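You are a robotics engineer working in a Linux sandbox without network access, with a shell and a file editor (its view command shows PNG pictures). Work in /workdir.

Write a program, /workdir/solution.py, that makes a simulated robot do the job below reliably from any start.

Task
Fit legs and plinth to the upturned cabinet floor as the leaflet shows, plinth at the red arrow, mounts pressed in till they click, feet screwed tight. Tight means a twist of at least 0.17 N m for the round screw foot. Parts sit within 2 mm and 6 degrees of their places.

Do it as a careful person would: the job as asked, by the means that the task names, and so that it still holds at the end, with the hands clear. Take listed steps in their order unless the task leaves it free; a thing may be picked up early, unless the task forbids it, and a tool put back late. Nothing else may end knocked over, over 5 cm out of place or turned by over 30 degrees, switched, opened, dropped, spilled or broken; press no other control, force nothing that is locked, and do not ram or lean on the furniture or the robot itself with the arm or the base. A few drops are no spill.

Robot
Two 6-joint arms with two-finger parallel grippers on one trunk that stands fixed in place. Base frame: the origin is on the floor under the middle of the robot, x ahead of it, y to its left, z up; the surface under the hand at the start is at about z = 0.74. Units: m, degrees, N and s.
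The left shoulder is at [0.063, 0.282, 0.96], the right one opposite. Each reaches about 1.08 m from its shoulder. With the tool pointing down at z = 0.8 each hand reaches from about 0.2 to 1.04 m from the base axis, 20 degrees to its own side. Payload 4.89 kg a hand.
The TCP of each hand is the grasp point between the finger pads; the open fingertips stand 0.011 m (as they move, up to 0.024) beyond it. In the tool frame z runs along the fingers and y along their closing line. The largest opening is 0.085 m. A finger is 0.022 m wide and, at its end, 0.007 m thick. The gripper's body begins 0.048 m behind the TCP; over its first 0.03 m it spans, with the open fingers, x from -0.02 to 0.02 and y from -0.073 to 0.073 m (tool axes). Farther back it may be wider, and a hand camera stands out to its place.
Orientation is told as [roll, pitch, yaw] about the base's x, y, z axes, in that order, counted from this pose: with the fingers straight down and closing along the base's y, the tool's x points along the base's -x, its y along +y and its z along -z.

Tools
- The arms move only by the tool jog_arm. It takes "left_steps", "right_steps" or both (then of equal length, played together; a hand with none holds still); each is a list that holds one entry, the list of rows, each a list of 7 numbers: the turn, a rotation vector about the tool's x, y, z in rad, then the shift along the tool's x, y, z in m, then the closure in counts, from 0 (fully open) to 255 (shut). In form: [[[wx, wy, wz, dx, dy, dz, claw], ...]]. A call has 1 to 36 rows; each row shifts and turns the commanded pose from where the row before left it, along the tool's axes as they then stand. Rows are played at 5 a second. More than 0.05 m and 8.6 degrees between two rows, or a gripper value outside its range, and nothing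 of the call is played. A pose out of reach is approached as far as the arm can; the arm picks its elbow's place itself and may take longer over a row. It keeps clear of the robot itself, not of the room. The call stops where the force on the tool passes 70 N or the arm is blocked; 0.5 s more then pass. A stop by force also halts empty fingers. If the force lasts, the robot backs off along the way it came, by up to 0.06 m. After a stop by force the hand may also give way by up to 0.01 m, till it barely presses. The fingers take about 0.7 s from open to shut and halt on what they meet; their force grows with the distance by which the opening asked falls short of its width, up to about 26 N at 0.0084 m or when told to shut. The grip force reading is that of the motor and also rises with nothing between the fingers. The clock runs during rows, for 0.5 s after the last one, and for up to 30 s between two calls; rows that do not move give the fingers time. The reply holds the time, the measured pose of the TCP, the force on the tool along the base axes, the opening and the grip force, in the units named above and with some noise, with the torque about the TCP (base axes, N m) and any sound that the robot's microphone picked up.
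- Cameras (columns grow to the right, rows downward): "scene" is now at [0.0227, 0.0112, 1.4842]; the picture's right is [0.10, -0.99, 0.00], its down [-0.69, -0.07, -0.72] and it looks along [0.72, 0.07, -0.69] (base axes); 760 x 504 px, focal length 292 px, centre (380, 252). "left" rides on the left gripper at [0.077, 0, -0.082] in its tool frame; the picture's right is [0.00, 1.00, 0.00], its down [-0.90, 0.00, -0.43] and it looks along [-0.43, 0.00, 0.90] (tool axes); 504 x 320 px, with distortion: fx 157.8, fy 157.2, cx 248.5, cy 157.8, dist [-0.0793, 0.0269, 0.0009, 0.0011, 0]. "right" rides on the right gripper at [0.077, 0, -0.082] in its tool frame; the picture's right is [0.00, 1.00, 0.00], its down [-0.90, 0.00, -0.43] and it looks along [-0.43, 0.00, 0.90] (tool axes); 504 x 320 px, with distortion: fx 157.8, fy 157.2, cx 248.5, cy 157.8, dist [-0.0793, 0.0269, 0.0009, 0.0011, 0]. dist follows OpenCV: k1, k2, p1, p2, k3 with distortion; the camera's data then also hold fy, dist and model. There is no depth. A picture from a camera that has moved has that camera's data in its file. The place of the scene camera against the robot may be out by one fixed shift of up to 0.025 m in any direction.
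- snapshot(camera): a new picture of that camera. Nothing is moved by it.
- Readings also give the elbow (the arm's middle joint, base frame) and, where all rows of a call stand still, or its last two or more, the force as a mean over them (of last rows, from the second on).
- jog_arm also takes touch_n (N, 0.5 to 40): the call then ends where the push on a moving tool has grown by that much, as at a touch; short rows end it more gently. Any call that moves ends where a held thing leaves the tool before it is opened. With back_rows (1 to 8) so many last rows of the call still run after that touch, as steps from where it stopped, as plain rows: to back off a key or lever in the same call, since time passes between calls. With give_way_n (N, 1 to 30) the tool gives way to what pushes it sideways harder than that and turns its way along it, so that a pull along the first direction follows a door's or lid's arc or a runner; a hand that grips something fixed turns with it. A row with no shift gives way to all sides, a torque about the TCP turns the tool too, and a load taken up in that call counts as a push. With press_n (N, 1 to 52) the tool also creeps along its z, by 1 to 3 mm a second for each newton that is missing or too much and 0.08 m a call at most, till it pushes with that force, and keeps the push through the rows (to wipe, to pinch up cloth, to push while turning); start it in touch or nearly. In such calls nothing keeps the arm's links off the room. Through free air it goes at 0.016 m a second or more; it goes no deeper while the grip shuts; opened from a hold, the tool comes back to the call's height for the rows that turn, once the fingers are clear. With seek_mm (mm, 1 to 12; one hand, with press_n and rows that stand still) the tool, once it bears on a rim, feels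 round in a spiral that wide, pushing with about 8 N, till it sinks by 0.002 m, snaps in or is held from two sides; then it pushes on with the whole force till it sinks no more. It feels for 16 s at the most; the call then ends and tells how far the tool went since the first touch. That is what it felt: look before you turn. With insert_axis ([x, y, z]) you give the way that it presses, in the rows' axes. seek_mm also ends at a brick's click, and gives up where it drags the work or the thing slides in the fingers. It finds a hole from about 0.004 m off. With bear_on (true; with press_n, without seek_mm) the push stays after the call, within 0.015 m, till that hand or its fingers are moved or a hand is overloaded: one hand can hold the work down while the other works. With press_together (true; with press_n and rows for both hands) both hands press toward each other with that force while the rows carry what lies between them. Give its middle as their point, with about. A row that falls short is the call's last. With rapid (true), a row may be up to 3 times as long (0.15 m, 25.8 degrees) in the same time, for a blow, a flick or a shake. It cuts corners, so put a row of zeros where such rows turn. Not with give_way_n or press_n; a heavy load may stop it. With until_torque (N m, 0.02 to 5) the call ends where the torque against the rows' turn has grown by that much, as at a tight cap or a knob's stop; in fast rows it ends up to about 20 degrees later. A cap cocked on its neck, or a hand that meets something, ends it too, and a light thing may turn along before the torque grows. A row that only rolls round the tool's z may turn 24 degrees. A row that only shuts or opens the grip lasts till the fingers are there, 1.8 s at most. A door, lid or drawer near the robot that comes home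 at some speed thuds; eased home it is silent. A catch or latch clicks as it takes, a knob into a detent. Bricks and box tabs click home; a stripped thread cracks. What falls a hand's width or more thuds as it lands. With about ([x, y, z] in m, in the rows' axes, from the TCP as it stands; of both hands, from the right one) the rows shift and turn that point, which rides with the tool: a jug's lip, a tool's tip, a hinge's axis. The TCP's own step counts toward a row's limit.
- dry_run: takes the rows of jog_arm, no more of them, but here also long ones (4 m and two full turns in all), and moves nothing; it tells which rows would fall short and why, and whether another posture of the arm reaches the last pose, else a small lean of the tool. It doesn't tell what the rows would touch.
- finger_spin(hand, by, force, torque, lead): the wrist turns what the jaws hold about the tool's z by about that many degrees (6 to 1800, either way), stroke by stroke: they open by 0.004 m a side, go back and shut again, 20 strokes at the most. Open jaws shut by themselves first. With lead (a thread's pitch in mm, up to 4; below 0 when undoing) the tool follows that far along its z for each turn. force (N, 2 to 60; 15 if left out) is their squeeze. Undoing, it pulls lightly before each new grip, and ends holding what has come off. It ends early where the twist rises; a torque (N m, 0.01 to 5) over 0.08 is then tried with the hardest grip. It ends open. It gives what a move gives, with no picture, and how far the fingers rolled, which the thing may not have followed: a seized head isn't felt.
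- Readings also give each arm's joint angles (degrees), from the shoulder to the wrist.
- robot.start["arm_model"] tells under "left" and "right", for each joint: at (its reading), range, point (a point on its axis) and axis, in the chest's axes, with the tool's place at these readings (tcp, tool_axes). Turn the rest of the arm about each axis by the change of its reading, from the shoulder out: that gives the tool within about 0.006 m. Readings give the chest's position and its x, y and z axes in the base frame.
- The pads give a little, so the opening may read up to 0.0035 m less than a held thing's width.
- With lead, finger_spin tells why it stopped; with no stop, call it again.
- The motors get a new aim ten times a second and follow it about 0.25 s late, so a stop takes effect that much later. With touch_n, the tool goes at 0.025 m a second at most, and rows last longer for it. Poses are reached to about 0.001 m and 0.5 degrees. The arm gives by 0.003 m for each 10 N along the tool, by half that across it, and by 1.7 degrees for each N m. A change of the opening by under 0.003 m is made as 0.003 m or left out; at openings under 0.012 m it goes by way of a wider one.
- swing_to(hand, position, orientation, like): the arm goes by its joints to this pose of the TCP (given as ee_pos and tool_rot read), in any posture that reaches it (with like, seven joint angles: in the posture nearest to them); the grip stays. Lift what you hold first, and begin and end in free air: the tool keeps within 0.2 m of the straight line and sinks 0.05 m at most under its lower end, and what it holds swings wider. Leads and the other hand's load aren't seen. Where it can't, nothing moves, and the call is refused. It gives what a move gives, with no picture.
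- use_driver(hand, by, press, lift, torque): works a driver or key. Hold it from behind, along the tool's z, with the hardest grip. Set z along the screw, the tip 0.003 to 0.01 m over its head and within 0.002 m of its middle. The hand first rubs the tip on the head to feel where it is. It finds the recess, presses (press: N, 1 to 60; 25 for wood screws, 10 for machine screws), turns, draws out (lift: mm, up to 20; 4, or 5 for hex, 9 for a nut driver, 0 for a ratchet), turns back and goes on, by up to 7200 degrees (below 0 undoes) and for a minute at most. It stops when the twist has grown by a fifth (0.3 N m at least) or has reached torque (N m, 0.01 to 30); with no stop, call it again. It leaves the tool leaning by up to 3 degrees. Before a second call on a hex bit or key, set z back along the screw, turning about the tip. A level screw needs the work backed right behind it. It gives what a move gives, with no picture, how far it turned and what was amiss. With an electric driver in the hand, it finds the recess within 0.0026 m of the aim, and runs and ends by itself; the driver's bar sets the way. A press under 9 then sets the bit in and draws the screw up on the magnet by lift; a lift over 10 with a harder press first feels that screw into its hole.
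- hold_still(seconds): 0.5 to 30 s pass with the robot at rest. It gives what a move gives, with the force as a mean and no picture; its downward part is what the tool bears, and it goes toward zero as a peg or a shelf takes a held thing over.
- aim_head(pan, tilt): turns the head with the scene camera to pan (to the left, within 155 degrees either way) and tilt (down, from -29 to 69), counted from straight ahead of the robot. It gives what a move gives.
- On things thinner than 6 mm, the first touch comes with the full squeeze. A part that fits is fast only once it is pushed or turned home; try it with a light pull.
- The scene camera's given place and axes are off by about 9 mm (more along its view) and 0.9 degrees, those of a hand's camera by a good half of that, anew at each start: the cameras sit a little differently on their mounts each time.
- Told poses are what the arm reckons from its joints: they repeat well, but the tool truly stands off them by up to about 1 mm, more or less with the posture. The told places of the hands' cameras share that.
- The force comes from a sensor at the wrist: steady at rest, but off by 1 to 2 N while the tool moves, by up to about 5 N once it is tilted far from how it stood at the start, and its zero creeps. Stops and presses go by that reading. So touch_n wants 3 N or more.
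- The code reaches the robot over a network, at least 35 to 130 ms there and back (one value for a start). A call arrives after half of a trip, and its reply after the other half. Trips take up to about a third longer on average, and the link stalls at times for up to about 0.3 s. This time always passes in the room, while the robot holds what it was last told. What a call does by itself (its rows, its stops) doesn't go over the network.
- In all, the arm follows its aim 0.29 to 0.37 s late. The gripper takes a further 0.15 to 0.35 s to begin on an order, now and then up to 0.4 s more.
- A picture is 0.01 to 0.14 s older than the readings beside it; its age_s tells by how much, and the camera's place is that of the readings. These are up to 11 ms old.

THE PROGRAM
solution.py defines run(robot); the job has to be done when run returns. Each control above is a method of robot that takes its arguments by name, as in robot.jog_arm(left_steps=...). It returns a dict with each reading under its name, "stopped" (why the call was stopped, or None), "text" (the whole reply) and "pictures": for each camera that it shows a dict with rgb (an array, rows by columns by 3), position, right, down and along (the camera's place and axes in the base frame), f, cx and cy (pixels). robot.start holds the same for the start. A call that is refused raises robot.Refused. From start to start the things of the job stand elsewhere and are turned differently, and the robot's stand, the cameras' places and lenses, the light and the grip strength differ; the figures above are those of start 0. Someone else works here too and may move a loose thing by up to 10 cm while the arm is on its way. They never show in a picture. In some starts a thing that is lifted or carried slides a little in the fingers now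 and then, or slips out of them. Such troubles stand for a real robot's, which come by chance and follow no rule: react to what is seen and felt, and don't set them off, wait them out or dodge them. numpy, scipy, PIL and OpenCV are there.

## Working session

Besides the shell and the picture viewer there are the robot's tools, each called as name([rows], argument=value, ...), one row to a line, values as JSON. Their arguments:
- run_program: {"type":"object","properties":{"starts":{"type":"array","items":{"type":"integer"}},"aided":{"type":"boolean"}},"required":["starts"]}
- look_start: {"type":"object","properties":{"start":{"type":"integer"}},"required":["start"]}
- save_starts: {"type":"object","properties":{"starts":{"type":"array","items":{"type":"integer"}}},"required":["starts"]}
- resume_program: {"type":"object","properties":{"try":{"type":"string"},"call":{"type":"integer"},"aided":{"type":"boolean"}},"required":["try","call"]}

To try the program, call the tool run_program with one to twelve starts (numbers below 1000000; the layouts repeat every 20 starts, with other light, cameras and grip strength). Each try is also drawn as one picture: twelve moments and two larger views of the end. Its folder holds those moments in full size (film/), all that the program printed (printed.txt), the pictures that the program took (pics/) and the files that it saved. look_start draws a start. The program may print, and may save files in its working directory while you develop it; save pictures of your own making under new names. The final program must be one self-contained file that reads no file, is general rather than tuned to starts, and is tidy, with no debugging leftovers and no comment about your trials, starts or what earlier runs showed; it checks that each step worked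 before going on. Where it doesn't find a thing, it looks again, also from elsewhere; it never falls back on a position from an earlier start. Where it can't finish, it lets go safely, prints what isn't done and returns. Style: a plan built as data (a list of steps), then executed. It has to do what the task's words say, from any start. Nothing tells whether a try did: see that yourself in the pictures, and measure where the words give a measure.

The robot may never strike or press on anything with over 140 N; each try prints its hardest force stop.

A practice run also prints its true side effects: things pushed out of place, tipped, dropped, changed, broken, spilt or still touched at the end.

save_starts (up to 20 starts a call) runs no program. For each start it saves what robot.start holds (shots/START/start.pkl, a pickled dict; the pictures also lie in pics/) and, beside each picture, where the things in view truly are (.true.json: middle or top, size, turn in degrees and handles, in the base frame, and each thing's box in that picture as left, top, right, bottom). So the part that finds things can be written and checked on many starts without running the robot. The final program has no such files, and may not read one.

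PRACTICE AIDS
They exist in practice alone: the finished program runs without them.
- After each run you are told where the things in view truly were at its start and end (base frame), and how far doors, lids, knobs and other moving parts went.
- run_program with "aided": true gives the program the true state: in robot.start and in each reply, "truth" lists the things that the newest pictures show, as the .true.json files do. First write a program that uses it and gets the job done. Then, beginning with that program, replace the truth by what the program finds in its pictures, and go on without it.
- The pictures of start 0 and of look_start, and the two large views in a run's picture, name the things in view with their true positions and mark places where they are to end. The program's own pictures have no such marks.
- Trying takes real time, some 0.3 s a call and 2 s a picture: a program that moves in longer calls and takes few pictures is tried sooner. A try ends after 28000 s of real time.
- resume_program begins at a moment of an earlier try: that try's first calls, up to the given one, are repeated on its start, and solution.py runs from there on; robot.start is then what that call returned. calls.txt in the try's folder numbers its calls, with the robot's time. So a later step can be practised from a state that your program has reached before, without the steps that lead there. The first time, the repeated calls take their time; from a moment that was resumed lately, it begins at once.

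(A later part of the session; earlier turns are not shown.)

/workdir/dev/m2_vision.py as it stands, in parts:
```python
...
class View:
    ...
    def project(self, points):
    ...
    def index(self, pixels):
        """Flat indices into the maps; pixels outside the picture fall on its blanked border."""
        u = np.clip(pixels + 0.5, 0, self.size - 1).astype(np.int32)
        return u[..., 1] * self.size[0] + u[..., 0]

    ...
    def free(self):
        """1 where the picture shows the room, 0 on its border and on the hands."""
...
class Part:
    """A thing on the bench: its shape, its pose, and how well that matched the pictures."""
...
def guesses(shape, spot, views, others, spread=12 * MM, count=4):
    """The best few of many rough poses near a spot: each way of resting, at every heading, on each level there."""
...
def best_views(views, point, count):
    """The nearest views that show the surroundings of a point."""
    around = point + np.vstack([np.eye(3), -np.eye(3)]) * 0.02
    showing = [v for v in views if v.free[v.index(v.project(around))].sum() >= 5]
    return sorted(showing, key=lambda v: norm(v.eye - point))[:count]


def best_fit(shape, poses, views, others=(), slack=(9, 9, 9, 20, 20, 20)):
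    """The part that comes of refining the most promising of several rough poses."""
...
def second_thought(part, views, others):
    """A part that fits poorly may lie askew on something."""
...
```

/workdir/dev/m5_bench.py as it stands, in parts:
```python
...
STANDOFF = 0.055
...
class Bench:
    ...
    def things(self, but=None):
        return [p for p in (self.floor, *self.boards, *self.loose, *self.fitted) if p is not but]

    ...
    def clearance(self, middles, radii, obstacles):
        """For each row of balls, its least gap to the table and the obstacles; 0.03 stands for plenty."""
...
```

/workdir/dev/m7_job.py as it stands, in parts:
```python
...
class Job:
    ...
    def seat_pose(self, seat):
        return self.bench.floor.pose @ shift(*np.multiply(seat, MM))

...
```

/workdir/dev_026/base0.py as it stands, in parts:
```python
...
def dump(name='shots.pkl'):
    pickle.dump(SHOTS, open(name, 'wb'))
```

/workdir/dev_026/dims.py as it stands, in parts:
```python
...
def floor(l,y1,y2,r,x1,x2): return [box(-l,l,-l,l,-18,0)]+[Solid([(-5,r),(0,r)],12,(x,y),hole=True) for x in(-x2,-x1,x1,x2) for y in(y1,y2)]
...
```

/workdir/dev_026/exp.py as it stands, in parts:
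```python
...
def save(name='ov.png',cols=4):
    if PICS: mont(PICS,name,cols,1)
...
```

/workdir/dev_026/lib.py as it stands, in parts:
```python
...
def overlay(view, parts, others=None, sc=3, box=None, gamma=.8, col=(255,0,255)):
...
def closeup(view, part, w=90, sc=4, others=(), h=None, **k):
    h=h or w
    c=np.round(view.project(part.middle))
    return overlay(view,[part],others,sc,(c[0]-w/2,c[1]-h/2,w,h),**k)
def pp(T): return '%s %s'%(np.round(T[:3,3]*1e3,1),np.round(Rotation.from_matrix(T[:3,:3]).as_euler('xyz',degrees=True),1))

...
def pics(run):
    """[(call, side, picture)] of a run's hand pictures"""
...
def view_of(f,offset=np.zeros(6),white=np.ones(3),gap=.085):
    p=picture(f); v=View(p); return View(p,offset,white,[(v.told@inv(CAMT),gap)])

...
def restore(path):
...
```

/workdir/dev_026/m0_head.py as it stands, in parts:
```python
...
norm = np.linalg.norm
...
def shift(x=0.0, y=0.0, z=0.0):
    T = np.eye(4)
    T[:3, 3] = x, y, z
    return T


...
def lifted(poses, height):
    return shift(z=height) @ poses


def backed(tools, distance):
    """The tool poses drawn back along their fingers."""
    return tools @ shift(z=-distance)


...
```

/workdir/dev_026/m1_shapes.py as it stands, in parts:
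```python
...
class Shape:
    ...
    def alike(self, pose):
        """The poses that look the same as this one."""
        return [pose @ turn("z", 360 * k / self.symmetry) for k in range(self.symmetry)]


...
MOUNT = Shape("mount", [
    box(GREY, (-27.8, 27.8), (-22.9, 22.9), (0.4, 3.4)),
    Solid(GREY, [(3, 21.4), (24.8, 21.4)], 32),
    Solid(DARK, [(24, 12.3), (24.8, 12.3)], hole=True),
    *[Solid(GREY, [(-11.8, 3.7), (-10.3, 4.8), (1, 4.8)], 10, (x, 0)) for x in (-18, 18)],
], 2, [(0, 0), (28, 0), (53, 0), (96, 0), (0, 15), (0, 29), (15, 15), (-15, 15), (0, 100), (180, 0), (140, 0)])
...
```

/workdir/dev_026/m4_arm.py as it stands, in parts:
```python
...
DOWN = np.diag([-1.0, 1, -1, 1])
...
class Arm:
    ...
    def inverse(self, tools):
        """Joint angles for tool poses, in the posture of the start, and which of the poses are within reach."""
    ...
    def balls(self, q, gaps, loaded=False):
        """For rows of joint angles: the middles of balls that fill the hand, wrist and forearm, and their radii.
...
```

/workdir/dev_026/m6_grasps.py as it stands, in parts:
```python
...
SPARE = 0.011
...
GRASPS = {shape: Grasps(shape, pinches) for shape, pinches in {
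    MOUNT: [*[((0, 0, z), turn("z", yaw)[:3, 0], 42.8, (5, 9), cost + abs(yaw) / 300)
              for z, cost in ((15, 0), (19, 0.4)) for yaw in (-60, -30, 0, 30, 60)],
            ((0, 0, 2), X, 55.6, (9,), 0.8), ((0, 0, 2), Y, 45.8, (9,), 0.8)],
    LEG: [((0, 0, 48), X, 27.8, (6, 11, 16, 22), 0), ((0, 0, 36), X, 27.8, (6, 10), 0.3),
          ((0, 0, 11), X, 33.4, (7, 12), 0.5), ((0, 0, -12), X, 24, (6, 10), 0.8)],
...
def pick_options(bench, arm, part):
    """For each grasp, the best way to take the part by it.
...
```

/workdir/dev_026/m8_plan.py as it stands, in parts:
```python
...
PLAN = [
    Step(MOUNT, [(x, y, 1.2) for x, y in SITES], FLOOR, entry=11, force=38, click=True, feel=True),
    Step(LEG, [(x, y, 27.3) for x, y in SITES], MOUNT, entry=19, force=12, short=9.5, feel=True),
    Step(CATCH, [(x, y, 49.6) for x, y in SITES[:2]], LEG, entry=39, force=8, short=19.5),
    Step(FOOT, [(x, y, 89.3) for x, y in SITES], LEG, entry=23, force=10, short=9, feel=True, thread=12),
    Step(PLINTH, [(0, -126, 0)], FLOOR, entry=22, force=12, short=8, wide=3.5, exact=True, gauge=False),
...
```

run_program(starts=[312,313,314,315,316,317,318,319,320,321,322,323], aided=false)

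```text
start 312: the program ran to its end; ended at 2934 s after 1937 calls; force stops 0; side effects: none; picture: runs/026_start312/film.png
truly, at the start (base frame, m): upturned cabinet floor middle [0.882, -0.033, 0.75], turned -90.0 degrees; square black leg middle [0.913, 0.203, 0.789], turned -1.0 degrees; square black leg middle [0.911, -0.23, 0.79], turned -165.0 degrees; square black leg middle [1.106, 0.339, 0.757], turned 160.0 degrees; square black leg middle [0.842, -0.256, 0.79], turned -10.0 degrees; orange plinth catch middle [0.736, 0.191, 0.757], turned 78.0 degrees; orange plinth catch middle [0.775, -0.245, 0.757], turned -90.0 degrees; green plinth middle [0.977, -0.335, 0.798], turned -90.0 degrees; silver plinth vent middle [0.973, 0.25, 0.774], turned -90.0 degrees; grey leg mount middle [0.727, 0.384, 0.762], turned -121.0 degrees; grey leg mount middle [0.729, 0.272, 0.762], turned 111.0 degrees; grey leg mount middle [0.777, -0.345, 0.768], turned -90.0 degrees; grey leg mount middle [0.814, -0.458, 0.768], turned 31.0 degrees; round screw foot middle [0.932, 0.361, 0.767], turned 70.0 degrees; round screw foot middle [0.84, 0.32, 0.767], turned -2.0 degrees; round screw foot middle [0.885, -0.331, 0.767], turned 75.0 degrees
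truly, at the end (base frame, m): upturned cabinet floor middle [0.881, -0.037, 0.75], turned -90.0 degrees; square black leg middle [0.973, 0.061, 0.808], turned -1.0 degrees; square black leg middle [0.802, -0.135, 0.808], turned 179.0 degrees; square black leg middle [0.972, -0.136, 0.808], turned -1.0 degrees; square black leg middle [0.803, 0.061, 0.808], turned -1.0 degrees; orange plinth catch middle [0.793, 0.061, 0.818], turned -90.0 degrees; orange plinth catch middle [0.793, -0.135, 0.818], turned -90.0 degrees; green plinth middle [0.759, -0.036, 0.809], turned -90.0 degrees; silver plinth vent middle [0.755, -0.036, 0.833], turned -90.0 degrees; grey leg mount middle [0.803, 0.061, 0.768], turned -90.0 degrees; grey leg mount middle [0.973, 0.061, 0.768], turned -90.0 degrees; grey leg mount middle [0.803, -0.135, 0.768], turned -91.0 degrees; grey leg mount middle [0.973, -0.135, 0.768], turned 89.0 degrees; round screw foot middle [0.973, 0.061, 0.843], turned 94.0 degrees; round screw foot middle [0.803, 0.061, 0.843], turned 161.0 degrees; round screw foot middle [0.972, -0.136, 0.843], turned 84.0 degrees
mount fitted
mount fitted
mount fitted
mount fitted
leg fitted
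leg fitted
leg fitted
leg fitted
catch fitted
catch fitted
foot fitted
foot fitted
foot fitted
foot fitted
plinth fitted
vent fitted

start 313: the program ran to its end; ended at 2284 s after 1320 calls; force stops 0; side effects: none; picture: runs/026_start313/film.png
truly, at the start (base frame, m): upturned cabinet floor middle [0.69, 0.026, 0.75], turned -92.0 degrees; square black leg middle [0.683, 0.282, 0.79], turned 33.0 degrees; square black leg middle [0.656, -0.176, 0.79], turned -7.0 degrees; square black leg middle [0.925, 0.434, 0.757], turned -157.0 degrees; square black leg middle [0.688, -0.238, 0.79], turned -92.0 degrees; orange plinth catch middle [0.575, 0.25, 0.757], turned -90.0 degrees; orange plinth catch middle [0.59, -0.196, 0.757], turned -92.0 degrees; green plinth middle [0.788, -0.294, 0.798], turned -92.0 degrees; silver plinth vent middle [0.828, 0.315, 0.772], turned 176.0 degrees; grey leg mount middle [0.566, 0.488, 0.763], turned 19.0 degrees; grey leg mount middle [0.522, 0.343, 0.758], turned 86.0 degrees; grey leg mount middle [0.588, -0.296, 0.768], turned -92.0 degrees; grey leg mount middle [0.54, -0.443, 0.758], turned -31.0 degrees; round screw foot middle [0.672, 0.492, 0.762], turned -29.0 degrees; round screw foot middle [0.708, 0.361, 0.767], turned -132.0 degrees; round screw foot middle [0.685, -0.316, 0.768], turned -92.0 degrees
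truly, at the end (base frame, m): upturned cabinet floor middle [0.691, 0.027, 0.75], turned -92.0 degrees; square black leg middle [0.786, 0.121, 0.808], turned -3.0 degrees; square black leg middle [0.609, -0.068, 0.808], turned -2.0 degrees; square black leg middle [0.779, -0.075, 0.808], turned -4.0 degrees; square black leg middle [0.617, 0.128, 0.808], turned -92.0 degrees; orange plinth catch middle [0.599, -0.068, 0.818], turned -92.0 degrees; orange plinth catch middle [0.607, 0.128, 0.818], turned -92.0 degrees; green plinth middle [0.569, 0.032, 0.809], turned -92.0 degrees; silver plinth vent middle [0.565, 0.031, 0.833], turned -92.0 degrees; grey leg mount middle [0.617, 0.128, 0.768], turned 87.0 degrees; grey leg mount middle [0.787, 0.121, 0.768], turned 87.0 degrees; grey leg mount middle [0.609, -0.068, 0.768], turned -92.0 degrees; grey leg mount middle [0.779, -0.075, 0.768], turned -92.0 degrees; round screw foot middle [0.609, -0.068, 0.843], turned 42.0 degrees; round screw foot middle [0.786, 0.121, 0.843], turned 10.0 degrees; round screw foot middle [0.779, -0.075, 0.843], turned 73.0 degrees
mount fitted
mount fitted
mount fitted
mount fitted
leg fitted
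leg fitted
leg fitted
leg fitted
catch fitted
catch fitted
foot fitted
foot fitted
foot fitted
foot fitted
plinth fitted
vent fitted

start 314: the program ran to its end; ended at 2253 s after 1342 calls; force stops 0; side effects: none; picture: runs/026_start314/film.png
truly, at the start (base frame, m): upturned cabinet floor middle [0.668, 0.126, 0.75], turned -94.0 degrees; square black leg middle [0.681, 0.342, 0.79], turned -91.0 degrees; square black leg middle [0.687, -0.077, 0.79], turned -88.0 degrees; square black leg middle [0.753, 0.498, 0.789], turned 163.0 degrees; square black leg middle [0.689, -0.145, 0.79], turned -88.0 degrees; orange plinth catch middle [0.581, 0.349, 0.757], turned -91.0 degrees; orange plinth catch middle [0.588, -0.11, 0.757], turned -88.0 degrees; green plinth middle [0.793, -0.194, 0.798], turned -88.0 degrees; silver plinth vent middle [0.779, 0.397, 0.774], turned -91.0 degrees; grey leg mount middle [0.597, 0.583, 0.763], turned 144.0 degrees; grey leg mount middle [0.567, 0.48, 0.768], turned 75.0 degrees; grey leg mount middle [0.551, -0.211, 0.762], turned -38.0 degrees; grey leg mount middle [0.525, -0.304, 0.763], turned 109.0 degrees; round screw foot middle [0.683, 0.536, 0.768], turned -91.0 degrees; round screw foot middle [0.682, 0.442, 0.768], turned -91.0 degrees; round screw foot middle [0.691, -0.223, 0.768], turned -88.0 degrees
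truly, at the end (base frame, m): upturned cabinet floor middle [0.668, 0.126, 0.75], turned -94.0 degrees; square black leg middle [0.583, 0.033, 0.808], turned -95.0 degrees; square black leg middle [0.597, 0.229, 0.808], turned -95.0 degrees; square black leg middle [0.767, 0.217, 0.808], turned 175.0 degrees; square black leg middle [0.753, 0.022, 0.808], turned -95.0 degrees; orange plinth catch middle [0.573, 0.034, 0.818], turned -94.0 degrees; orange plinth catch middle [0.587, 0.229, 0.818], turned -94.0 degrees; green plinth middle [0.546, 0.133, 0.809], turned -94.0 degrees; silver plinth vent middle [0.542, 0.133, 0.833], turned -94.0 degrees; grey leg mount middle [0.753, 0.021, 0.768], turned 86.0 degrees; grey leg mount middle [0.767, 0.217, 0.768], turned 86.0 degrees; grey leg mount middle [0.583, 0.033, 0.768], turned -94.0 degrees; grey leg mount middle [0.597, 0.229, 0.768], turned -93.0 degrees; round screw foot middle [0.767, 0.217, 0.843], turned 89.0 degrees; round screw foot middle [0.583, 0.033, 0.843], turned 40.0 degrees; round screw foot middle [0.753, 0.022, 0.843], turned 95.0 degrees
mount fitted
mount fitted
mount fitted
setback: the mount slipped out of the fingers
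mount fitted
leg fitted
leg fitted
leg fitted
leg fitted
catch fitted
catch fitted
foot fitted
foot fitted
foot fitted
foot fitted
plinth fitted
vent fitted

start 315: the program ran to its end; ended at 2366 s after 1392 calls; force stops 0; side effects: none; picture: runs/026_start315/film.png
truly, at the start (base frame, m): upturned cabinet floor middle [0.685, 0.13, 0.75], turned -90.0 degrees; square black leg middle [0.622, 0.373, 0.789], turned -79.0 degrees; square black leg middle [0.699, -0.073, 0.79], turned -94.0 degrees; square black leg middle [0.771, 0.548, 0.79], turned -90.0 degrees; square black leg middle [0.695, -0.14, 0.79], turned -94.0 degrees; orange plinth catch middle [0.522, 0.349, 0.754], turned -108.0 degrees; orange plinth catch middle [0.597, -0.096, 0.757], turned -94.0 degrees; green plinth middle [0.794, -0.199, 0.798], turned -94.0 degrees; silver plinth vent middle [0.773, 0.4, 0.774], turned -90.0 degrees; grey leg mount middle [0.519, 0.531, 0.761], turned 67.0 degrees; grey leg mount middle [0.511, 0.425, 0.758], turned -48.0 degrees; grey leg mount middle [0.593, -0.196, 0.768], turned -94.0 degrees; grey leg mount middle [0.624, -0.289, 0.767], turned 103.0 degrees; round screw foot middle [0.826, 0.464, 0.758], turned 96.0 degrees; round screw foot middle [0.701, 0.409, 0.767], turned 101.0 degrees; round screw foot middle [0.69, -0.218, 0.768], turned -94.0 degrees
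truly, at the end (base frame, m): upturned cabinet floor middle [0.685, 0.129, 0.75], turned -90.0 degrees; square black leg middle [0.607, 0.031, 0.808], turned -90.0 degrees; square black leg middle [0.607, 0.227, 0.808], turned -90.0 degrees; square black leg middle [0.777, 0.227, 0.808], turned -92.0 degrees; square black leg middle [0.777, 0.031, 0.808], turned -92.0 degrees; orange plinth catch middle [0.597, 0.031, 0.818], turned -90.0 degrees; orange plinth catch middle [0.597, 0.227, 0.818], turned -90.0 degrees; green plinth middle [0.564, 0.128, 0.809], turned -90.0 degrees; silver plinth vent middle [0.559, 0.129, 0.833], turned -90.0 degrees; grey leg mount middle [0.777, 0.227, 0.768], turned 90.0 degrees; grey leg mount middle [0.607, 0.227, 0.768], turned -90.0 degrees; grey leg mount middle [0.607, 0.031, 0.768], turned -90.0 degrees; grey leg mount middle [0.777, 0.031, 0.768], turned 90.0 degrees; round screw foot middle [0.777, 0.031, 0.843], turned -96.0 degrees; round screw foot middle [0.777, 0.227, 0.843], turned -44.0 degrees; round screw foot middle [0.607, 0.031, 0.843], turned 117.0 degrees
mount fitted
mount fitted
mount fitted
mount fitted
leg fitted
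leg fitted
leg fitted
leg fitted
catch fitted
catch fitted
foot fitted
foot fitted
foot fitted
setback: the foot is not where it seemed to be
foot fitted
plinth fitted
vent fitted

start 316: the program ran to its end; ended at 2270 s after 1329 calls; force stops 0; side effects: none; picture: runs/026_start316/film.png
truly, at the start (base frame, m): upturned cabinet floor middle [0.785, -0.02, 0.75], turned -90.0 degrees; square black leg middle [0.825, 0.219, 0.789], turned -120.0 degrees; square black leg middle [0.752, -0.221, 0.79], turned -93.0 degrees; square black leg middle [0.845, 0.348, 0.789], turned -132.0 degrees; square black leg middle [0.748, -0.289, 0.79], turned -93.0 degrees; orange plinth catch middle [0.675, 0.2, 0.757], turned -90.0 degrees; orange plinth catch middle [0.65, -0.245, 0.757], turned -93.0 degrees; green plinth middle [0.848, -0.327, 0.798], turned -93.0 degrees; silver plinth vent middle [0.961, 0.294, 0.751], turned 96.0 degrees; grey leg mount middle [0.637, 0.411, 0.762], turned -44.0 degrees; grey leg mount middle [0.677, 0.298, 0.768], turned -90.0 degrees; grey leg mount middle [0.647, -0.345, 0.768], turned -93.0 degrees; grey leg mount middle [0.68, -0.429, 0.767], turned 90.0 degrees; round screw foot middle [0.747, 0.416, 0.767], turned -50.0 degrees; round screw foot middle [0.776, 0.326, 0.767], turned -79.0 degrees; round screw foot middle [0.771, -0.366, 0.768], turned -81.0 degrees
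truly, at the end (base frame, m): upturned cabinet floor middle [0.783, -0.018, 0.75], turned -89.0 degrees; square black leg middle [0.874, 0.08, 0.808], turned -89.0 degrees; square black leg middle [0.704, 0.079, 0.808], turned -90.0 degrees; square black leg middle [0.706, -0.117, 0.808], turned -90.0 degrees; square black leg middle [0.876, -0.116, 0.808], turned -91.0 degrees; orange plinth catch middle [0.696, -0.117, 0.818], turned -90.0 degrees; orange plinth catch middle [0.695, 0.079, 0.818], turned -90.0 degrees; green plinth middle [0.662, -0.019, 0.809], turned -90.0 degrees; silver plinth vent middle [0.658, -0.019, 0.833], turned 90.0 degrees; grey leg mount middle [0.704, 0.079, 0.768], turned -88.0 degrees; grey leg mount middle [0.874, 0.08, 0.768], turned -89.0 degrees; grey leg mount middle [0.706, -0.117, 0.768], turned -89.0 degrees; grey leg mount middle [0.876, -0.116, 0.768], turned 91.0 degrees; round screw foot middle [0.706, -0.117, 0.843], turned 122.0 degrees; round screw foot middle [0.874, 0.08, 0.843], turned -122.0 degrees; round screw foot middle [0.704, 0.079, 0.843], turned 98.0 degrees
mount fitted
mount fitted
mount fitted
mount fitted
leg fitted
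leg fitted
leg fitted
leg fitted
catch fitted
catch fitted
foot fitted
foot fitted
setback: the fingers did not get round the part
foot fitted
foot fitted
plinth fitted
vent fitted

start 317: the program ran to its end; ended at 2437 s after 1442 calls; force stops 0; side effects: none; picture: runs/026_start317/film.png
truly, at the start (base frame, m): upturned cabinet floor middle [0.768, 0.02, 0.75], turned -86.0 degrees; square black leg middle [0.813, 0.272, 0.789], turned -92.0 degrees; square black leg middle [0.773, -0.178, 0.79], turned -92.0 degrees; square black leg middle [1.02, 0.392, 0.757], turned -48.0 degrees; square black leg middle [0.771, -0.246, 0.79], turned -92.0 degrees; orange plinth catch middle [0.755, 0.296, 0.757], turned 175.0 degrees; orange plinth catch middle [0.672, -0.204, 0.757], turned -92.0 degrees; green plinth middle [0.872, -0.301, 0.798], turned -92.0 degrees; silver plinth vent middle [0.873, 0.3, 0.774], turned -90.0 degrees; grey leg mount middle [0.714, 0.477, 0.763], turned 89.0 degrees; grey leg mount middle [0.623, 0.334, 0.758], turned -91.0 degrees; grey leg mount middle [0.671, -0.304, 0.768], turned -92.0 degrees; grey leg mount middle [0.667, -0.398, 0.768], turned -92.0 degrees; round screw foot middle [0.803, 0.438, 0.767], turned 5.0 degrees; round screw foot middle [0.9, 0.438, 0.767], turned -130.0 degrees; round screw foot middle [0.768, -0.323, 0.768], turned -92.0 degrees
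truly, at the end (base frame, m): upturned cabinet floor middle [0.768, 0.02, 0.75], turned -86.0 degrees; square black leg middle [0.853, 0.124, 0.808], turned -87.0 degrees; square black leg middle [0.684, 0.113, 0.808], turned -88.0 degrees; square black leg middle [0.697, -0.083, 0.808], turned 94.0 degrees; square black leg middle [0.866, -0.072, 0.808], turned -88.0 degrees; orange plinth catch middle [0.687, -0.084, 0.818], turned -86.0 degrees; orange plinth catch middle [0.674, 0.112, 0.818], turned -86.0 degrees; green plinth middle [0.647, 0.012, 0.809], turned -86.0 degrees; silver plinth vent middle [0.642, 0.012, 0.833], turned -86.0 degrees; grey leg mount middle [0.696, -0.083, 0.768], turned 94.0 degrees; grey leg mount middle [0.853, 0.124, 0.768], turned -86.0 degrees; grey leg mount middle [0.866, -0.072, 0.768], turned -86.0 degrees; grey leg mount middle [0.684, 0.113, 0.768], turned -86.0 degrees; round screw foot middle [0.684, 0.113, 0.843], turned 142.0 degrees; round screw foot middle [0.853, 0.124, 0.843], turned 53.0 degrees; round screw foot middle [0.866, -0.072, 0.843], turned 83.0 degrees
mount fitted
mount fitted
mount fitted
mount fitted
leg fitted
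leg fitted
leg fitted
setback: the leg slipped out of the fingers
leg fitted
catch fitted
catch fitted
foot fitted
foot fitted
foot fitted
foot fitted
plinth fitted
vent fitted

start 318: the program ran to its end; ended at 2231 s after 1280 calls; force stops 0; side effects: none; picture: runs/026_start318/film.png
truly, at the start (base frame, m): upturned cabinet floor middle [0.67, -0.072, 0.75], turned -93.0 degrees; square black leg middle [0.714, 0.153, 0.79], turned -70.0 degrees; square black leg middle [0.689, -0.268, 0.79], turned -91.0 degrees; square black leg middle [0.834, 0.318, 0.78], turned -50.0 degrees; square black leg middle [0.688, -0.336, 0.79], turned -91.0 degrees; orange plinth catch middle [0.556, 0.179, 0.757], turned -72.0 degrees; orange plinth catch middle [0.589, -0.297, 0.757], turned -91.0 degrees; green plinth middle [0.753, -0.398, 0.798], turned 86.0 degrees; silver plinth vent middle [0.773, 0.2, 0.774], turned -90.0 degrees; grey leg mount middle [0.577, 0.34, 0.768], turned -90.0 degrees; grey leg mount middle [0.577, 0.248, 0.768], turned -90.0 degrees; grey leg mount middle [0.569, -0.367, 0.767], turned 57.0 degrees; grey leg mount middle [0.552, -0.526, 0.762], turned -122.0 degrees; round screw foot middle [0.704, 0.356, 0.767], turned 151.0 degrees; round screw foot middle [0.648, 0.264, 0.768], turned 34.0 degrees; round screw foot middle [0.687, -0.414, 0.768], turned -91.0 degrees
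truly, at the end (base frame, m): upturned cabinet floor middle [0.67, -0.072, 0.75], turned -93.0 degrees; square black leg middle [0.588, -0.166, 0.808], turned -94.0 degrees; square black leg middle [0.767, 0.022, 0.808], turned 85.0 degrees; square black leg middle [0.597, 0.029, 0.808], turned -94.0 degrees; square black leg middle [0.758, -0.174, 0.808], turned -95.0 degrees; orange plinth catch middle [0.578, -0.166, 0.818], turned -93.0 degrees; orange plinth catch middle [0.587, 0.03, 0.818], turned -93.0 degrees; green plinth middle [0.549, -0.067, 0.809], turned -93.0 degrees; silver plinth vent middle [0.544, -0.066, 0.833], turned -93.0 degrees; grey leg mount middle [0.588, -0.166, 0.768], turned -93.0 degrees; grey leg mount middle [0.767, 0.022, 0.768], turned -93.0 degrees; grey leg mount middle [0.758, -0.174, 0.768], turned 87.0 degrees; grey leg mount middle [0.597, 0.03, 0.768], turned -93.0 degrees; round screw foot middle [0.597, 0.029, 0.843], turned -88.0 degrees; round screw foot middle [0.588, -0.166, 0.843], turned -169.0 degrees; round screw foot middle [0.758, -0.174, 0.843], turned 72.0 degrees
mount fitted
mount fitted
mount fitted
mount fitted
setback: the leg slipped out of the fingers
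leg fitted
leg fitted
leg fitted
leg fitted
catch fitted
catch fitted
foot fitted
foot fitted
foot fitted
foot fitted
plinth fitted
vent fitted

start 319: the program ran to its end; ended at 3097 s after 1804 calls; force stops 0; side effects: none; picture: runs/026_start319/film.png
truly, at the start (base frame, m): upturned cabinet floor middle [0.881, 0.025, 0.75], turned -92.0 degrees; square black leg middle [0.875, 0.244, 0.79], turned -90.0 degrees; square black leg middle [0.875, -0.165, 0.79], turned -90.0 degrees; square black leg middle [0.938, 0.404, 0.789], turned -112.0 degrees; square black leg middle [0.923, -0.239, 0.789], turned 40.0 degrees; orange plinth catch middle [0.775, 0.25, 0.757], turned -90.0 degrees; orange plinth catch middle [0.775, -0.195, 0.757], turned -90.0 degrees; green plinth middle [0.977, -0.285, 0.798], turned -90.0 degrees; silver plinth vent middle [1.005, 0.296, 0.774], turned 154.0 degrees; grey leg mount middle [0.72, 0.488, 0.758], turned 31.0 degrees; grey leg mount middle [0.728, 0.332, 0.763], turned -109.0 degrees; grey leg mount middle [0.777, -0.295, 0.768], turned -90.0 degrees; grey leg mount middle [0.712, -0.399, 0.763], turned -88.0 degrees; round screw foot middle [1.078, 0.445, 0.758], turned -7.0 degrees; round screw foot middle [0.831, 0.477, 0.767], turned -69.0 degrees; round screw foot middle [0.847, -0.308, 0.767], turned 160.0 degrees
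truly, at the end (base frame, m): upturned cabinet floor middle [0.881, 0.024, 0.75], turned -91.0 degrees; square black leg middle [0.806, 0.124, 0.808], turned -91.0 degrees; square black leg middle [0.801, -0.072, 0.808], turned -91.0 degrees; square black leg middle [0.975, 0.12, 0.808], turned -92.0 degrees; square black leg middle [0.97, -0.076, 0.808], turned -3.0 degrees; orange plinth catch middle [0.796, 0.125, 0.818], turned -91.0 degrees; orange plinth catch middle [0.791, -0.071, 0.818], turned -91.0 degrees; green plinth middle [0.759, 0.029, 0.809], turned -91.0 degrees; silver plinth vent middle [0.755, 0.028, 0.833], turned -91.0 degrees; grey leg mount middle [0.8, -0.072, 0.768], turned 89.0 degrees; grey leg mount middle [0.975, 0.12, 0.768], turned 89.0 degrees; grey leg mount middle [0.97, -0.076, 0.768], turned -92.0 degrees; grey leg mount middle [0.805, 0.124, 0.768], turned 89.0 degrees; round screw foot middle [0.97, -0.076, 0.843], turned 172.0 degrees; round screw foot middle [0.975, 0.12, 0.843], turned -32.0 degrees; round screw foot middle [0.801, -0.072, 0.843], turned 0.0 degrees
mount fitted
mount fitted
setback: the mount is caught in something
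mount fitted
mount fitted
leg fitted
leg fitted
leg fitted
leg fitted
catch fitted
catch fitted
foot fitted
foot fitted
foot fitted
setback: the foot does not come tight
setback: the foot does not come tight
foot fitted
plinth fitted
setback: the vent does not go in
vent fitted

start 320: the program ran to its end; ended at 2907 s after 1672 calls; force stops 0; side effects: none; picture: runs/026_start320/film.png
truly, at the start (base frame, m): upturned cabinet floor middle [0.816, 0.081, 0.75], turned -5.0 degrees; square black leg middle [0.825, 0.294, 0.79], turned -90.0 degrees; square black leg middle [0.83, -0.121, 0.79], turned -91.0 degrees; square black leg middle [0.881, 0.519, 0.789], turned 179.0 degrees; square black leg middle [0.886, -0.142, 0.789], turned 10.0 degrees; orange plinth catch middle [0.725, 0.3, 0.757], turned -90.0 degrees; orange plinth catch middle [0.729, -0.149, 0.757], turned -91.0 degrees; green plinth middle [0.931, -0.242, 0.798], turned -91.0 degrees; silver plinth vent middle [0.923, 0.35, 0.774], turned -90.0 degrees; grey leg mount middle [0.67, 0.521, 0.758], turned -106.0 degrees; grey leg mount middle [0.727, 0.398, 0.768], turned -90.0 degrees; grey leg mount middle [0.659, -0.25, 0.763], turned -107.0 degrees; grey leg mount middle [0.77, -0.388, 0.763], turned 123.0 degrees; round screw foot middle [0.803, 0.451, 0.767], turned -50.0 degrees; round screw foot middle [0.829, 0.366, 0.767], turned 141.0 degrees; round screw foot middle [0.863, -0.267, 0.767], turned 134.0 degrees
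truly, at the end (base frame, m): upturned cabinet floor middle [0.815, 0.077, 0.75], turned -6.0 degrees; square black leg middle [0.923, 0.158, 0.808], turned -5.0 degrees; square black leg middle [0.728, 0.18, 0.808], turned -7.0 degrees; square black leg middle [0.709, 0.011, 0.808], turned 174.0 degrees; square black leg middle [0.904, -0.011, 0.808], turned -7.0 degrees; orange plinth catch middle [0.903, -0.021, 0.818], turned -6.0 degrees; orange plinth catch middle [0.709, 0.001, 0.818], turned -6.0 degrees; green plinth middle [0.802, -0.043, 0.809], turned -7.0 degrees; silver plinth vent middle [0.801, -0.048, 0.833], turned 173.0 degrees; grey leg mount middle [0.728, 0.18, 0.768], turned 173.0 degrees; grey leg mount middle [0.709, 0.011, 0.768], turned -6.0 degrees; grey leg mount middle [0.923, 0.157, 0.768], turned -5.0 degrees; grey leg mount middle [0.904, -0.011, 0.768], turned 172.0 degrees; round screw foot middle [0.923, 0.158, 0.843], turned -52.0 degrees; round screw foot middle [0.728, 0.18, 0.843], turned 5.0 degrees; round screw foot middle [0.904, -0.011, 0.843], turned -164.0 degrees
mount fitted
setback: the mount slipped out of the fingers
mount fitted
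mount fitted
setback: the fingers did not get round the part
mount fitted
leg fitted
leg fitted
leg fitted
leg fitted
catch fitted
catch fitted
foot fitted
foot fitted
foot fitted
foot fitted
setback: the arm did not get to its place
setback: the plinth has to be taken another way
plinth fitted
vent fitted

start 321: the program ran to its end; ended at 2409 s after 1360 calls; force stops 0; side effects: none; picture: runs/026_start321/film.png
truly, at the start (base frame, m): upturned cabinet floor middle [0.707, 0.076, 0.75], turned -91.0 degrees; square black leg middle [0.724, 0.3, 0.789], turned 85.0 degrees; square black leg middle [0.717, -0.126, 0.789], turned -161.0 degrees; square black leg middle [0.907, 0.399, 0.757], turned -169.0 degrees; square black leg middle [0.669, -0.184, 0.79], turned -90.0 degrees; orange plinth catch middle [0.512, 0.293, 0.753], turned -98.0 degrees; orange plinth catch middle [0.57, -0.145, 0.757], turned -90.0 degrees; green plinth middle [0.825, -0.251, 0.789], turned 87.0 degrees; silver plinth vent middle [0.773, 0.35, 0.774], turned -90.0 degrees; grey leg mount middle [0.607, 0.537, 0.762], turned 105.0 degrees; grey leg mount middle [0.515, 0.375, 0.763], turned 176.0 degrees; grey leg mount middle [0.581, -0.219, 0.768], turned -56.0 degrees; grey leg mount middle [0.503, -0.332, 0.763], turned -100.0 degrees; round screw foot middle [0.704, 0.541, 0.758], turned 69.0 degrees; round screw foot middle [0.675, 0.458, 0.767], turned -74.0 degrees; round screw foot middle [0.669, -0.262, 0.768], turned -90.0 degrees
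truly, at the end (base frame, m): upturned cabinet floor middle [0.707, 0.075, 0.75], turned -92.0 degrees; square black leg middle [0.802, 0.17, 0.808], turned 87.0 degrees; square black leg middle [0.625, -0.02, 0.808], turned 178.0 degrees; square black leg middle [0.632, 0.176, 0.808], turned -3.0 degrees; square black leg middle [0.795, -0.026, 0.808], turned -93.0 degrees; orange plinth catch middle [0.622, 0.176, 0.818], turned -92.0 degrees; orange plinth catch middle [0.615, -0.02, 0.818], turned -92.0 degrees; green plinth middle [0.585, 0.079, 0.809], turned -92.0 degrees; silver plinth vent middle [0.58, 0.079, 0.833], turned 87.0 degrees; grey leg mount middle [0.625, -0.02, 0.768], turned 88.0 degrees; grey leg mount middle [0.802, 0.17, 0.768], turned 88.0 degrees; grey leg mount middle [0.795, -0.026, 0.768], turned -91.0 degrees; grey leg mount middle [0.632, 0.176, 0.768], turned 88.0 degrees; round screw foot middle [0.802, 0.17, 0.843], turned -162.0 degrees; round screw foot middle [0.795, -0.026, 0.843], turned 164.0 degrees; round screw foot middle [0.625, -0.02, 0.843], turned 112.0 degrees
mount fitted
mount fitted
mount fitted
mount fitted
leg fitted
setback: the leg is caught in something
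leg fitted
leg fitted
leg fitted
catch fitted
catch fitted
foot fitted
foot fitted
foot fitted
foot fitted
plinth fitted
setback: the vent is caught in something
vent fitted

start 322: the program ran to its end; ended at 2797 s after 1630 calls; force stops 0; side effects: none; picture: runs/026_start322/film.png
truly, at the start (base frame, m): upturned cabinet floor middle [0.747, -0.013, 0.75], turned 177.0 degrees; square black leg middle [0.775, 0.194, 0.79], turned -90.0 degrees; square black leg middle [0.77, -0.224, 0.79], turned -93.0 degrees; square black leg middle [0.872, 0.359, 0.79], turned 106.0 degrees; square black leg middle [0.766, -0.292, 0.79], turned -93.0 degrees; orange plinth catch middle [0.64, 0.218, 0.757], turned 8.0 degrees; orange plinth catch middle [0.668, -0.249, 0.757], turned -93.0 degrees; green plinth middle [0.936, -0.362, 0.796], turned -36.0 degrees; silver plinth vent middle [0.921, 0.475, 0.751], turned 163.0 degrees; grey leg mount middle [0.608, 0.375, 0.763], turned -90.0 degrees; grey leg mount middle [0.714, 0.305, 0.768], turned -7.0 degrees; grey leg mount middle [0.664, -0.349, 0.768], turned -93.0 degrees; grey leg mount middle [0.659, -0.442, 0.768], turned -93.0 degrees; round screw foot middle [0.745, 0.445, 0.758], turned -25.0 degrees; round screw foot middle [0.861, 0.264, 0.767], turned -31.0 degrees; round screw foot middle [0.761, -0.37, 0.768], turned -93.0 degrees
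truly, at the end (base frame, m): upturned cabinet floor middle [0.747, -0.013, 0.75], turned 176.0 degrees; square black leg middle [0.85, 0.059, 0.808], turned -96.0 degrees; square black leg middle [0.839, -0.111, 0.808], turned -92.0 degrees; square black leg middle [0.644, -0.099, 0.808], turned 85.0 degrees; square black leg middle [0.654, 0.071, 0.808], turned -95.0 degrees; orange plinth catch middle [0.851, 0.069, 0.818], turned 176.0 degrees; orange plinth catch middle [0.655, 0.081, 0.818], turned 176.0 degrees; green plinth middle [0.755, 0.109, 0.809], turned 176.0 degrees; silver plinth vent middle [0.755, 0.114, 0.833], turned -4.0 degrees; grey leg mount middle [0.644, -0.099, 0.768], turned 176.0 degrees; grey leg mount middle [0.85, 0.059, 0.768], turned -4.0 degrees; grey leg mount middle [0.839, -0.111, 0.768], turned -3.0 degrees; grey leg mount middle [0.654, 0.071, 0.768], turned -4.0 degrees; round screw foot middle [0.85, 0.059, 0.843], turned -174.0 degrees; round screw foot middle [0.644, -0.099, 0.843], turned -147.0 degrees; round screw foot middle [0.839, -0.111, 0.843], turned 103.0 degrees
mount fitted
mount fitted
mount fitted
mount fitted
setback: the leg slipped out of the fingers
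leg fitted
leg fitted
leg fitted
leg fitted
catch fitted
catch fitted
foot fitted
setback: the foot is no longer where it was
setback: the foot slipped out of the fingers
setback: the foot slipped out of the fingers
foot fitted
foot fitted
foot fitted
plinth fitted
vent fitted

start 323: the program ran to its end; ended at 2505 s after 1696 calls; force stops 0; side effects: none; picture: runs/026_start323/film.png
truly, at the start (base frame, m): upturned cabinet floor middle [0.876, -0.03, 0.75], turned -89.0 degrees; square black leg middle [0.872, 0.191, 0.79], turned -85.0 degrees; square black leg middle [0.866, -0.217, 0.79], turned -91.0 degrees; square black leg middle [1.069, 0.418, 0.757], turned 2.0 degrees; square black leg middle [0.902, -0.273, 0.79], turned 63.0 degrees; orange plinth catch middle [0.737, 0.198, 0.757], turned 166.0 degrees; orange plinth catch middle [0.766, -0.245, 0.757], turned -91.0 degrees; green plinth middle [0.966, -0.34, 0.798], turned -91.0 degrees; silver plinth vent middle [1.001, 0.276, 0.774], turned 31.0 degrees; grey leg mount middle [0.758, 0.377, 0.768], turned -85.0 degrees; grey leg mount middle [0.766, 0.286, 0.768], turned -85.0 degrees; grey leg mount middle [0.813, -0.327, 0.767], turned -90.0 degrees; grey leg mount middle [0.702, -0.46, 0.763], turned 89.0 degrees; round screw foot middle [0.84, 0.41, 0.767], turned -86.0 degrees; round screw foot middle [0.858, 0.262, 0.767], turned 57.0 degrees; round screw foot middle [0.898, -0.383, 0.767], turned 56.0 degrees
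truly, at the end (base frame, m): upturned cabinet floor middle [0.876, -0.03, 0.75], turned -89.0 degrees; square black leg middle [0.873, 0.191, 0.79], turned -85.0 degrees; square black leg middle [0.866, -0.217, 0.79], turned -91.0 degrees; square black leg middle [1.069, 0.418, 0.757], turned 2.0 degrees; square black leg middle [0.902, -0.273, 0.79], turned 63.0 degrees; orange plinth catch middle [0.737, 0.199, 0.757], turned 166.0 degrees; orange plinth catch middle [0.766, -0.245, 0.757], turned -91.0 degrees; green plinth middle [0.966, -0.34, 0.798], turned -91.0 degrees; silver plinth vent middle [1.001, 0.277, 0.774], turned 31.0 degrees; grey leg mount middle [0.799, -0.129, 0.768], turned -89.0 degrees; grey leg mount middle [0.797, 0.067, 0.768], turned -90.0 degrees; grey leg mount middle [1.031, -0.044, 0.763], turned 83.0 degrees; grey leg mount middle [0.967, 0.069, 0.768], turned 91.0 degrees; round screw foot middle [0.841, 0.411, 0.767], turned -87.0 degrees; round screw foot middle [0.858, 0.263, 0.767], turned 57.0 degrees; round screw foot middle [0.898, -0.383, 0.767], turned 56.0 degrees
mount fitted
mount fitted
setback: the mount slipped out of the fingers
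setback: the fingers did not get round the part
setback: the mount slipped out of the fingers
setback: the mount slipped out of the fingers
setback: the mount slipped out of the fingers
mount fitted
setback: the mount cannot be got at
setback: the mount cannot be got at
setback: the mount cannot be got at
setback: the mount cannot be got at
setback: the mount cannot be got at
setback: the mount cannot be got at
setback: the mount cannot be got at
setback: the mount cannot be got at
setback: the mount cannot be got at
setback: the mount cannot be got at
setback: the mount cannot be got at
setback: the mount cannot be got at
setback: the mount cannot be got at
setback: the mount cannot be got at
stopped: too many setbacks; not fitted: 1 x mount, 4 x leg, 2 x catch, 4 x foot, 1 x plinth, 1 x vent
```

View /workdir/runs/026_start323/film.png

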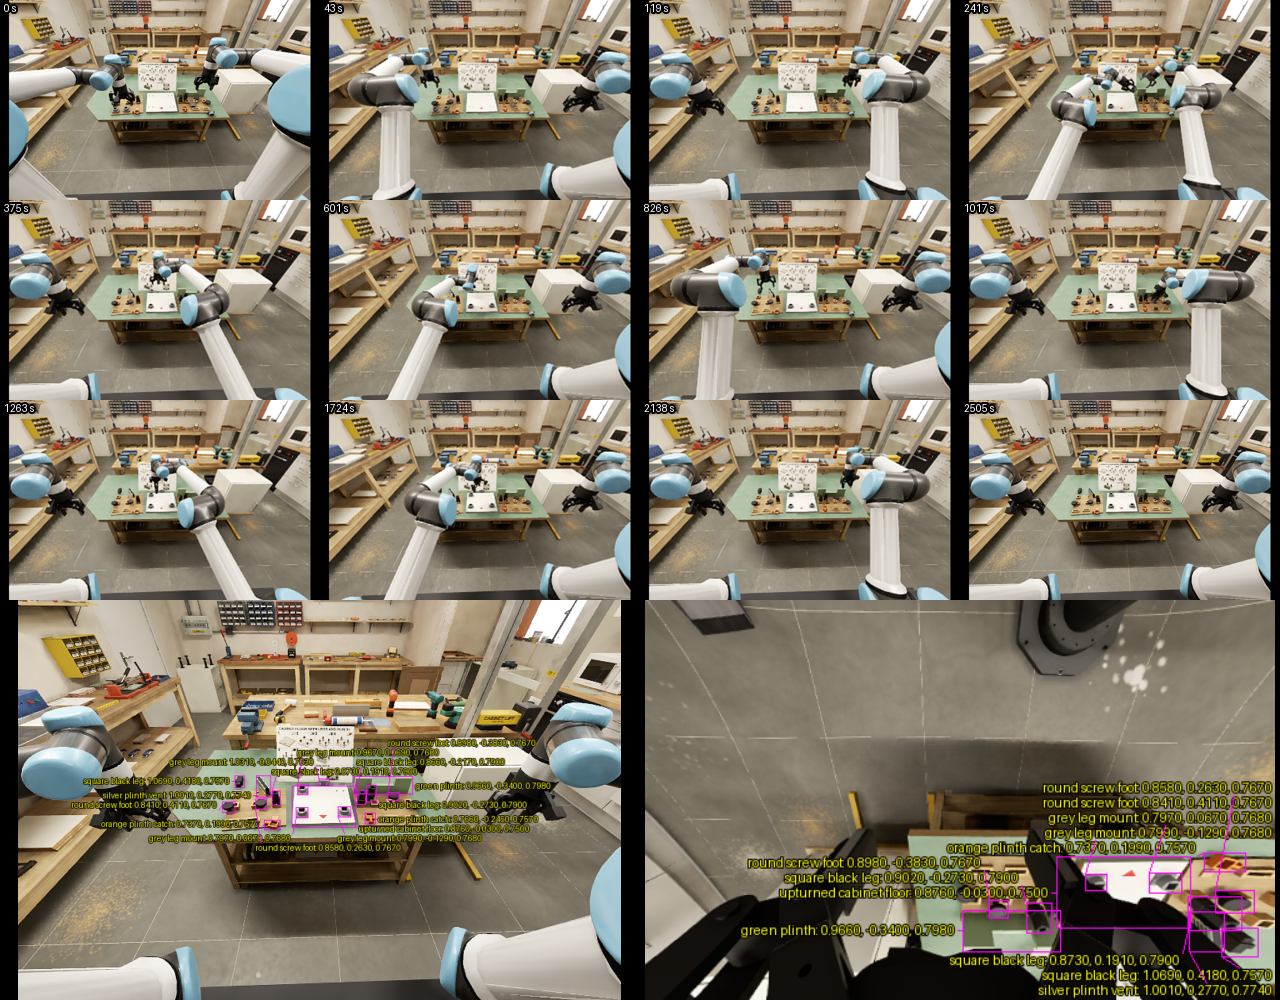

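```bash
cd /workdir; cp solution.py /workdir/dev_026/solution_final_026.py; ls runs/026_start323 runs/026_start323/film; head -5 runs/026_start323/calls.txt; head -8 runs/026_start323/printed.txt; ls runs/026_start323/pics | wc -l; cat runs/026_start323/pics/$(ls runs/026_start323/pics | grep json | sed -n 30p)
```

```text
runs/026_start323:
calls.txt
film
film.png
pics
printed.txt
solution.py

runs/026_start323/film:
00_0s.png
01_43s.png
02_119s.png
03_241s.png
04_375s.png
05_601s.png
06_826s.png
07_1017s.png
08_1263s.png
09_1724s.png
10_2138s.png
11_2505s.png
1 0.1 s snapshot
2 3.1 s jog_arm
3 5.6 s jog_arm
4 6.6 s hold_still
5 6.7 s snapshot
mount fitted
mount fitted
setback: the mount slipped out of the fingers
setback: the fingers did not get round the part
setback: the mount slipped out of the fingers
setback: the mount slipped out of the fingers
setback: the mount slipped out of the fingers
mount fitted
836
{"position": [0.9262, -0.1512, 0.9852], "right": [-0.8556, 0.4965, -0.1463], "down": [0.2212, 0.6062, 0.7639], "along": [0.468, 0.6213, -0.6286], "f": 157.8, "cx": 248.5, "cy": 157.8, "fy": 157.2, "dist": [-0.0793, 0.0269, 0.0009, 0.0011, 0], "model": "radial", "age_s": 0.033}
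```

```bash
cd /workdir; cat > /tmp/a.py <<'E'
from lib import *
run='026_start323'
P=[(c,s,f) for c,s,f in pics(run) if s!='scene']
T={int(l.split()[0]):float(l.split()[1]) for l in open(f'/workdir/runs/{run}/calls.txt')}
rows=[]
for c,s,f in P:
    v=view_of(f); t=v.hands[0][0]; rows.append((c,s,f,v,t))
print(' '.join('%d%s(%.2f,%.2f,%.2f)'%(c,s[0],*t[:3,3]) for c,s,f,v,t in rows if 180<c<720 and t[2,3]<0.9))
pt=np.array([1.031,-0.044,0.763])
near=sorted([r for r in rows if r[0]>900 and r[3].free[r[3].index(r[3].project(pt))]],key=lambda r:norm(r[3].eye-pt))
ims=[]
for r in near[:40:7]:
    ims.append(closeup(r[3],Part(MOUNT,shift(*(pt-MOUNT.middle))),110,3.5,col=(255,0,255))*0+overlay(r[3],[],None,3.5,(*(np.round(r[3].project(pt))-55),110,110)))
Image.fromarray(np.vstack([np.hstack(ims[:3]),np.hstack(ims[3:6])])).save('/tmp/o.png')
E
dev/py /tmp/a.py
```

```text
327l(0.99,0.07,0.89) 333l(1.00,0.07,0.82) 378l(1.00,0.07,0.90) 381l(1.00,0.07,0.90) 385l(1.00,0.07,0.82) 448r(0.94,-0.01,0.89) 452r(0.93,-0.03,0.89) 458r(0.92,-0.01,0.85) 579r(0.71,-0.45,0.88) 582r(0.72,-0.47,0.88) 586r(0.70,-0.46,0.83) 632r(0.82,-0.32,0.88) 635r(0.83,-0.34,0.88) 639r(0.82,-0.35,0.84) 667r(0.96,0.06,0.85) 669r(0.96,0.06,0.85) 685r(0.97,-0.04,0.90)
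```

View /tmp/o.png

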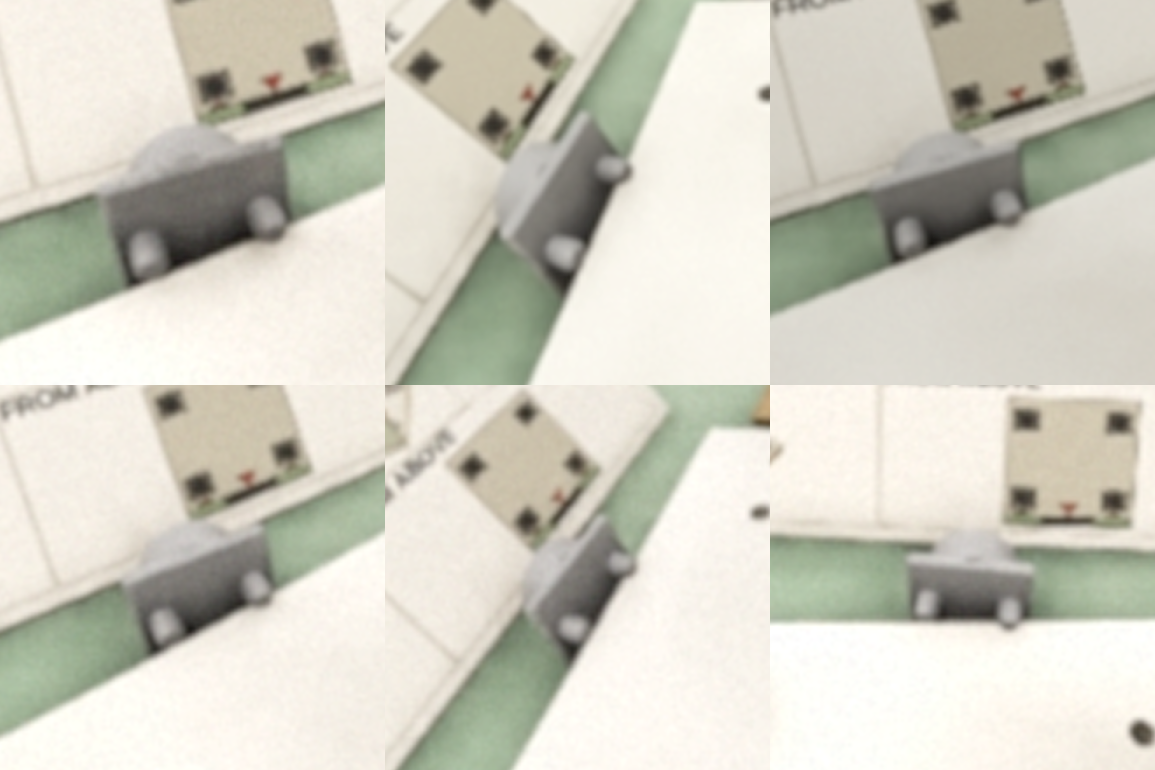

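```bash
cd /workdir; ls runs/024_start203/state_0* | head -8 | tr '\n' ' '; cat > /tmp/a.py <<'E'
from lib import *
run='026_start323'
J=restore('024_start203/'+os.path.basename(sorted(glob.glob('/workdir/runs/024_start203/state_*'))[0])[:-4])
b=J.bench; print(pp(b.floor.pose),pp(b.boards[0].pose))
pt=np.array([1.031,-0.044,0.763])
V=[view_of(f) for c,s,f in pics(run) if s!='scene' and c>900]
V=best_views(V,pt,30)[::5]
b.loose=[p for p in b.loose if p.shape is not MOUNT]
b.fitted=[Part(MOUNT,J.seat_pose(s)) for s in PLAN[0].seats if norm(J.seat_pose(s)[:2,3]-(0.97,-0.127))>.03]
m=best_fit(MOUNT,guesses(MOUNT,pt,V,b.things()),V,b.things()); m=second_thought(m,V,b.things()); print(m.score,pp(m.pose),m.middle*1e3)
m.pose=shift(*(pt-m.middle))@m.pose
b.loose.append(m)
pickle.dump(m.pose,open('/tmp/m323.pkl','wb'))
G=GRASPS[MOUNT]; tools=(np.array(MOUNT.alike(m.pose))[:,None]@G.tools).reshape(-1,4,4); gaps=np.tile(G.widths+SPARE,2)
for arm in J.arms:
    print(arm.side,pick_options(b,arm,m).costs.min())
    lean=np.degrees(np.arccos(-tools[:,2,2])); q,ok=arm.inverse(tools)
    ok2=ok&arm.inverse(lifted(tools,.04))[1]&arm.inverse(backed(tools,STANDOFF))[1]
    print(' reach',ok.sum(),ok2.sum(),(ok2&(lean<66)).sum())
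    for k in np.flatnonzero(ok2&(lean<70)):
        B=arm.balls(q[k:k+1],gaps[k]); r={p.shape.name+str(i):b.clearance(*B,[p])[0]*1e3 for i,p in enumerate(b.things(m))}
        if min(r.values())>-9: print('  ',k,'lean %.0f w %.0f'%(lean[k],gaps[k]*1e3),pp(tools[k]@DOWN),'table %.1f'%(b.clearance(*B,[])[0]*1e3),{n:round(float(x),1) for n,x in r.items() if x<min(3,b.clearance(*B,[])[0]*1e3-.01)})
E
dev/py /tmp/a.py | head -50
```

```text
runs/024_start203/state_0069.pkl runs/024_start203/state_0115.pkl runs/024_start203/state_0162.pkl runs/024_start203/state_0219.pkl runs/024_start203/state_0267.pkl runs/024_start203/state_0340.pkl runs/024_start203/state_0387.pkl runs/024_start203/state_0433.pkl [876.  -28.7 760. ] [  0.    0.  -89.4] [1077.6    5.8  743.3] [-0.   0.3 -2.7]
0.2334316168609978 [1035.   -47.6  771.2] [137.5  -2.5 -92.4] [1030.6  -47.6  766.4]
left inf
 reach 8 6 2
right 4.584739108349761
 reach 21 21 12
   140 lean 48 w 54 [1009.9  -43.   765.4] [   3.6   47.4 -179.7] table 3.5 {'floor0': -8.0, 'leg13': -2.1}
   141 lean 48 w 54 [1012.8  -43.3  762.7] [   3.6   47.4 -179.7] table 0.8 {'floor0': -8.7, 'leg13': -5.7}
   250 lean 48 w 67 [1026.   -43.3  773.7] [   3.6   47.4 -179.7] table 13.6 {'leg13': -8.0}
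   431 lean 39 w 54 [1014.6  -51.5  767.2] [ 21.1 -33.7   8.2] table -3.0 {'floor0': -4.7}
   562 lean 48 w 67 [1026.   -43.3  773.7] [ -3.6 -47.4   0.3] table 13.5 {'floor0': -5.7, 'leg13': -8.0}
```

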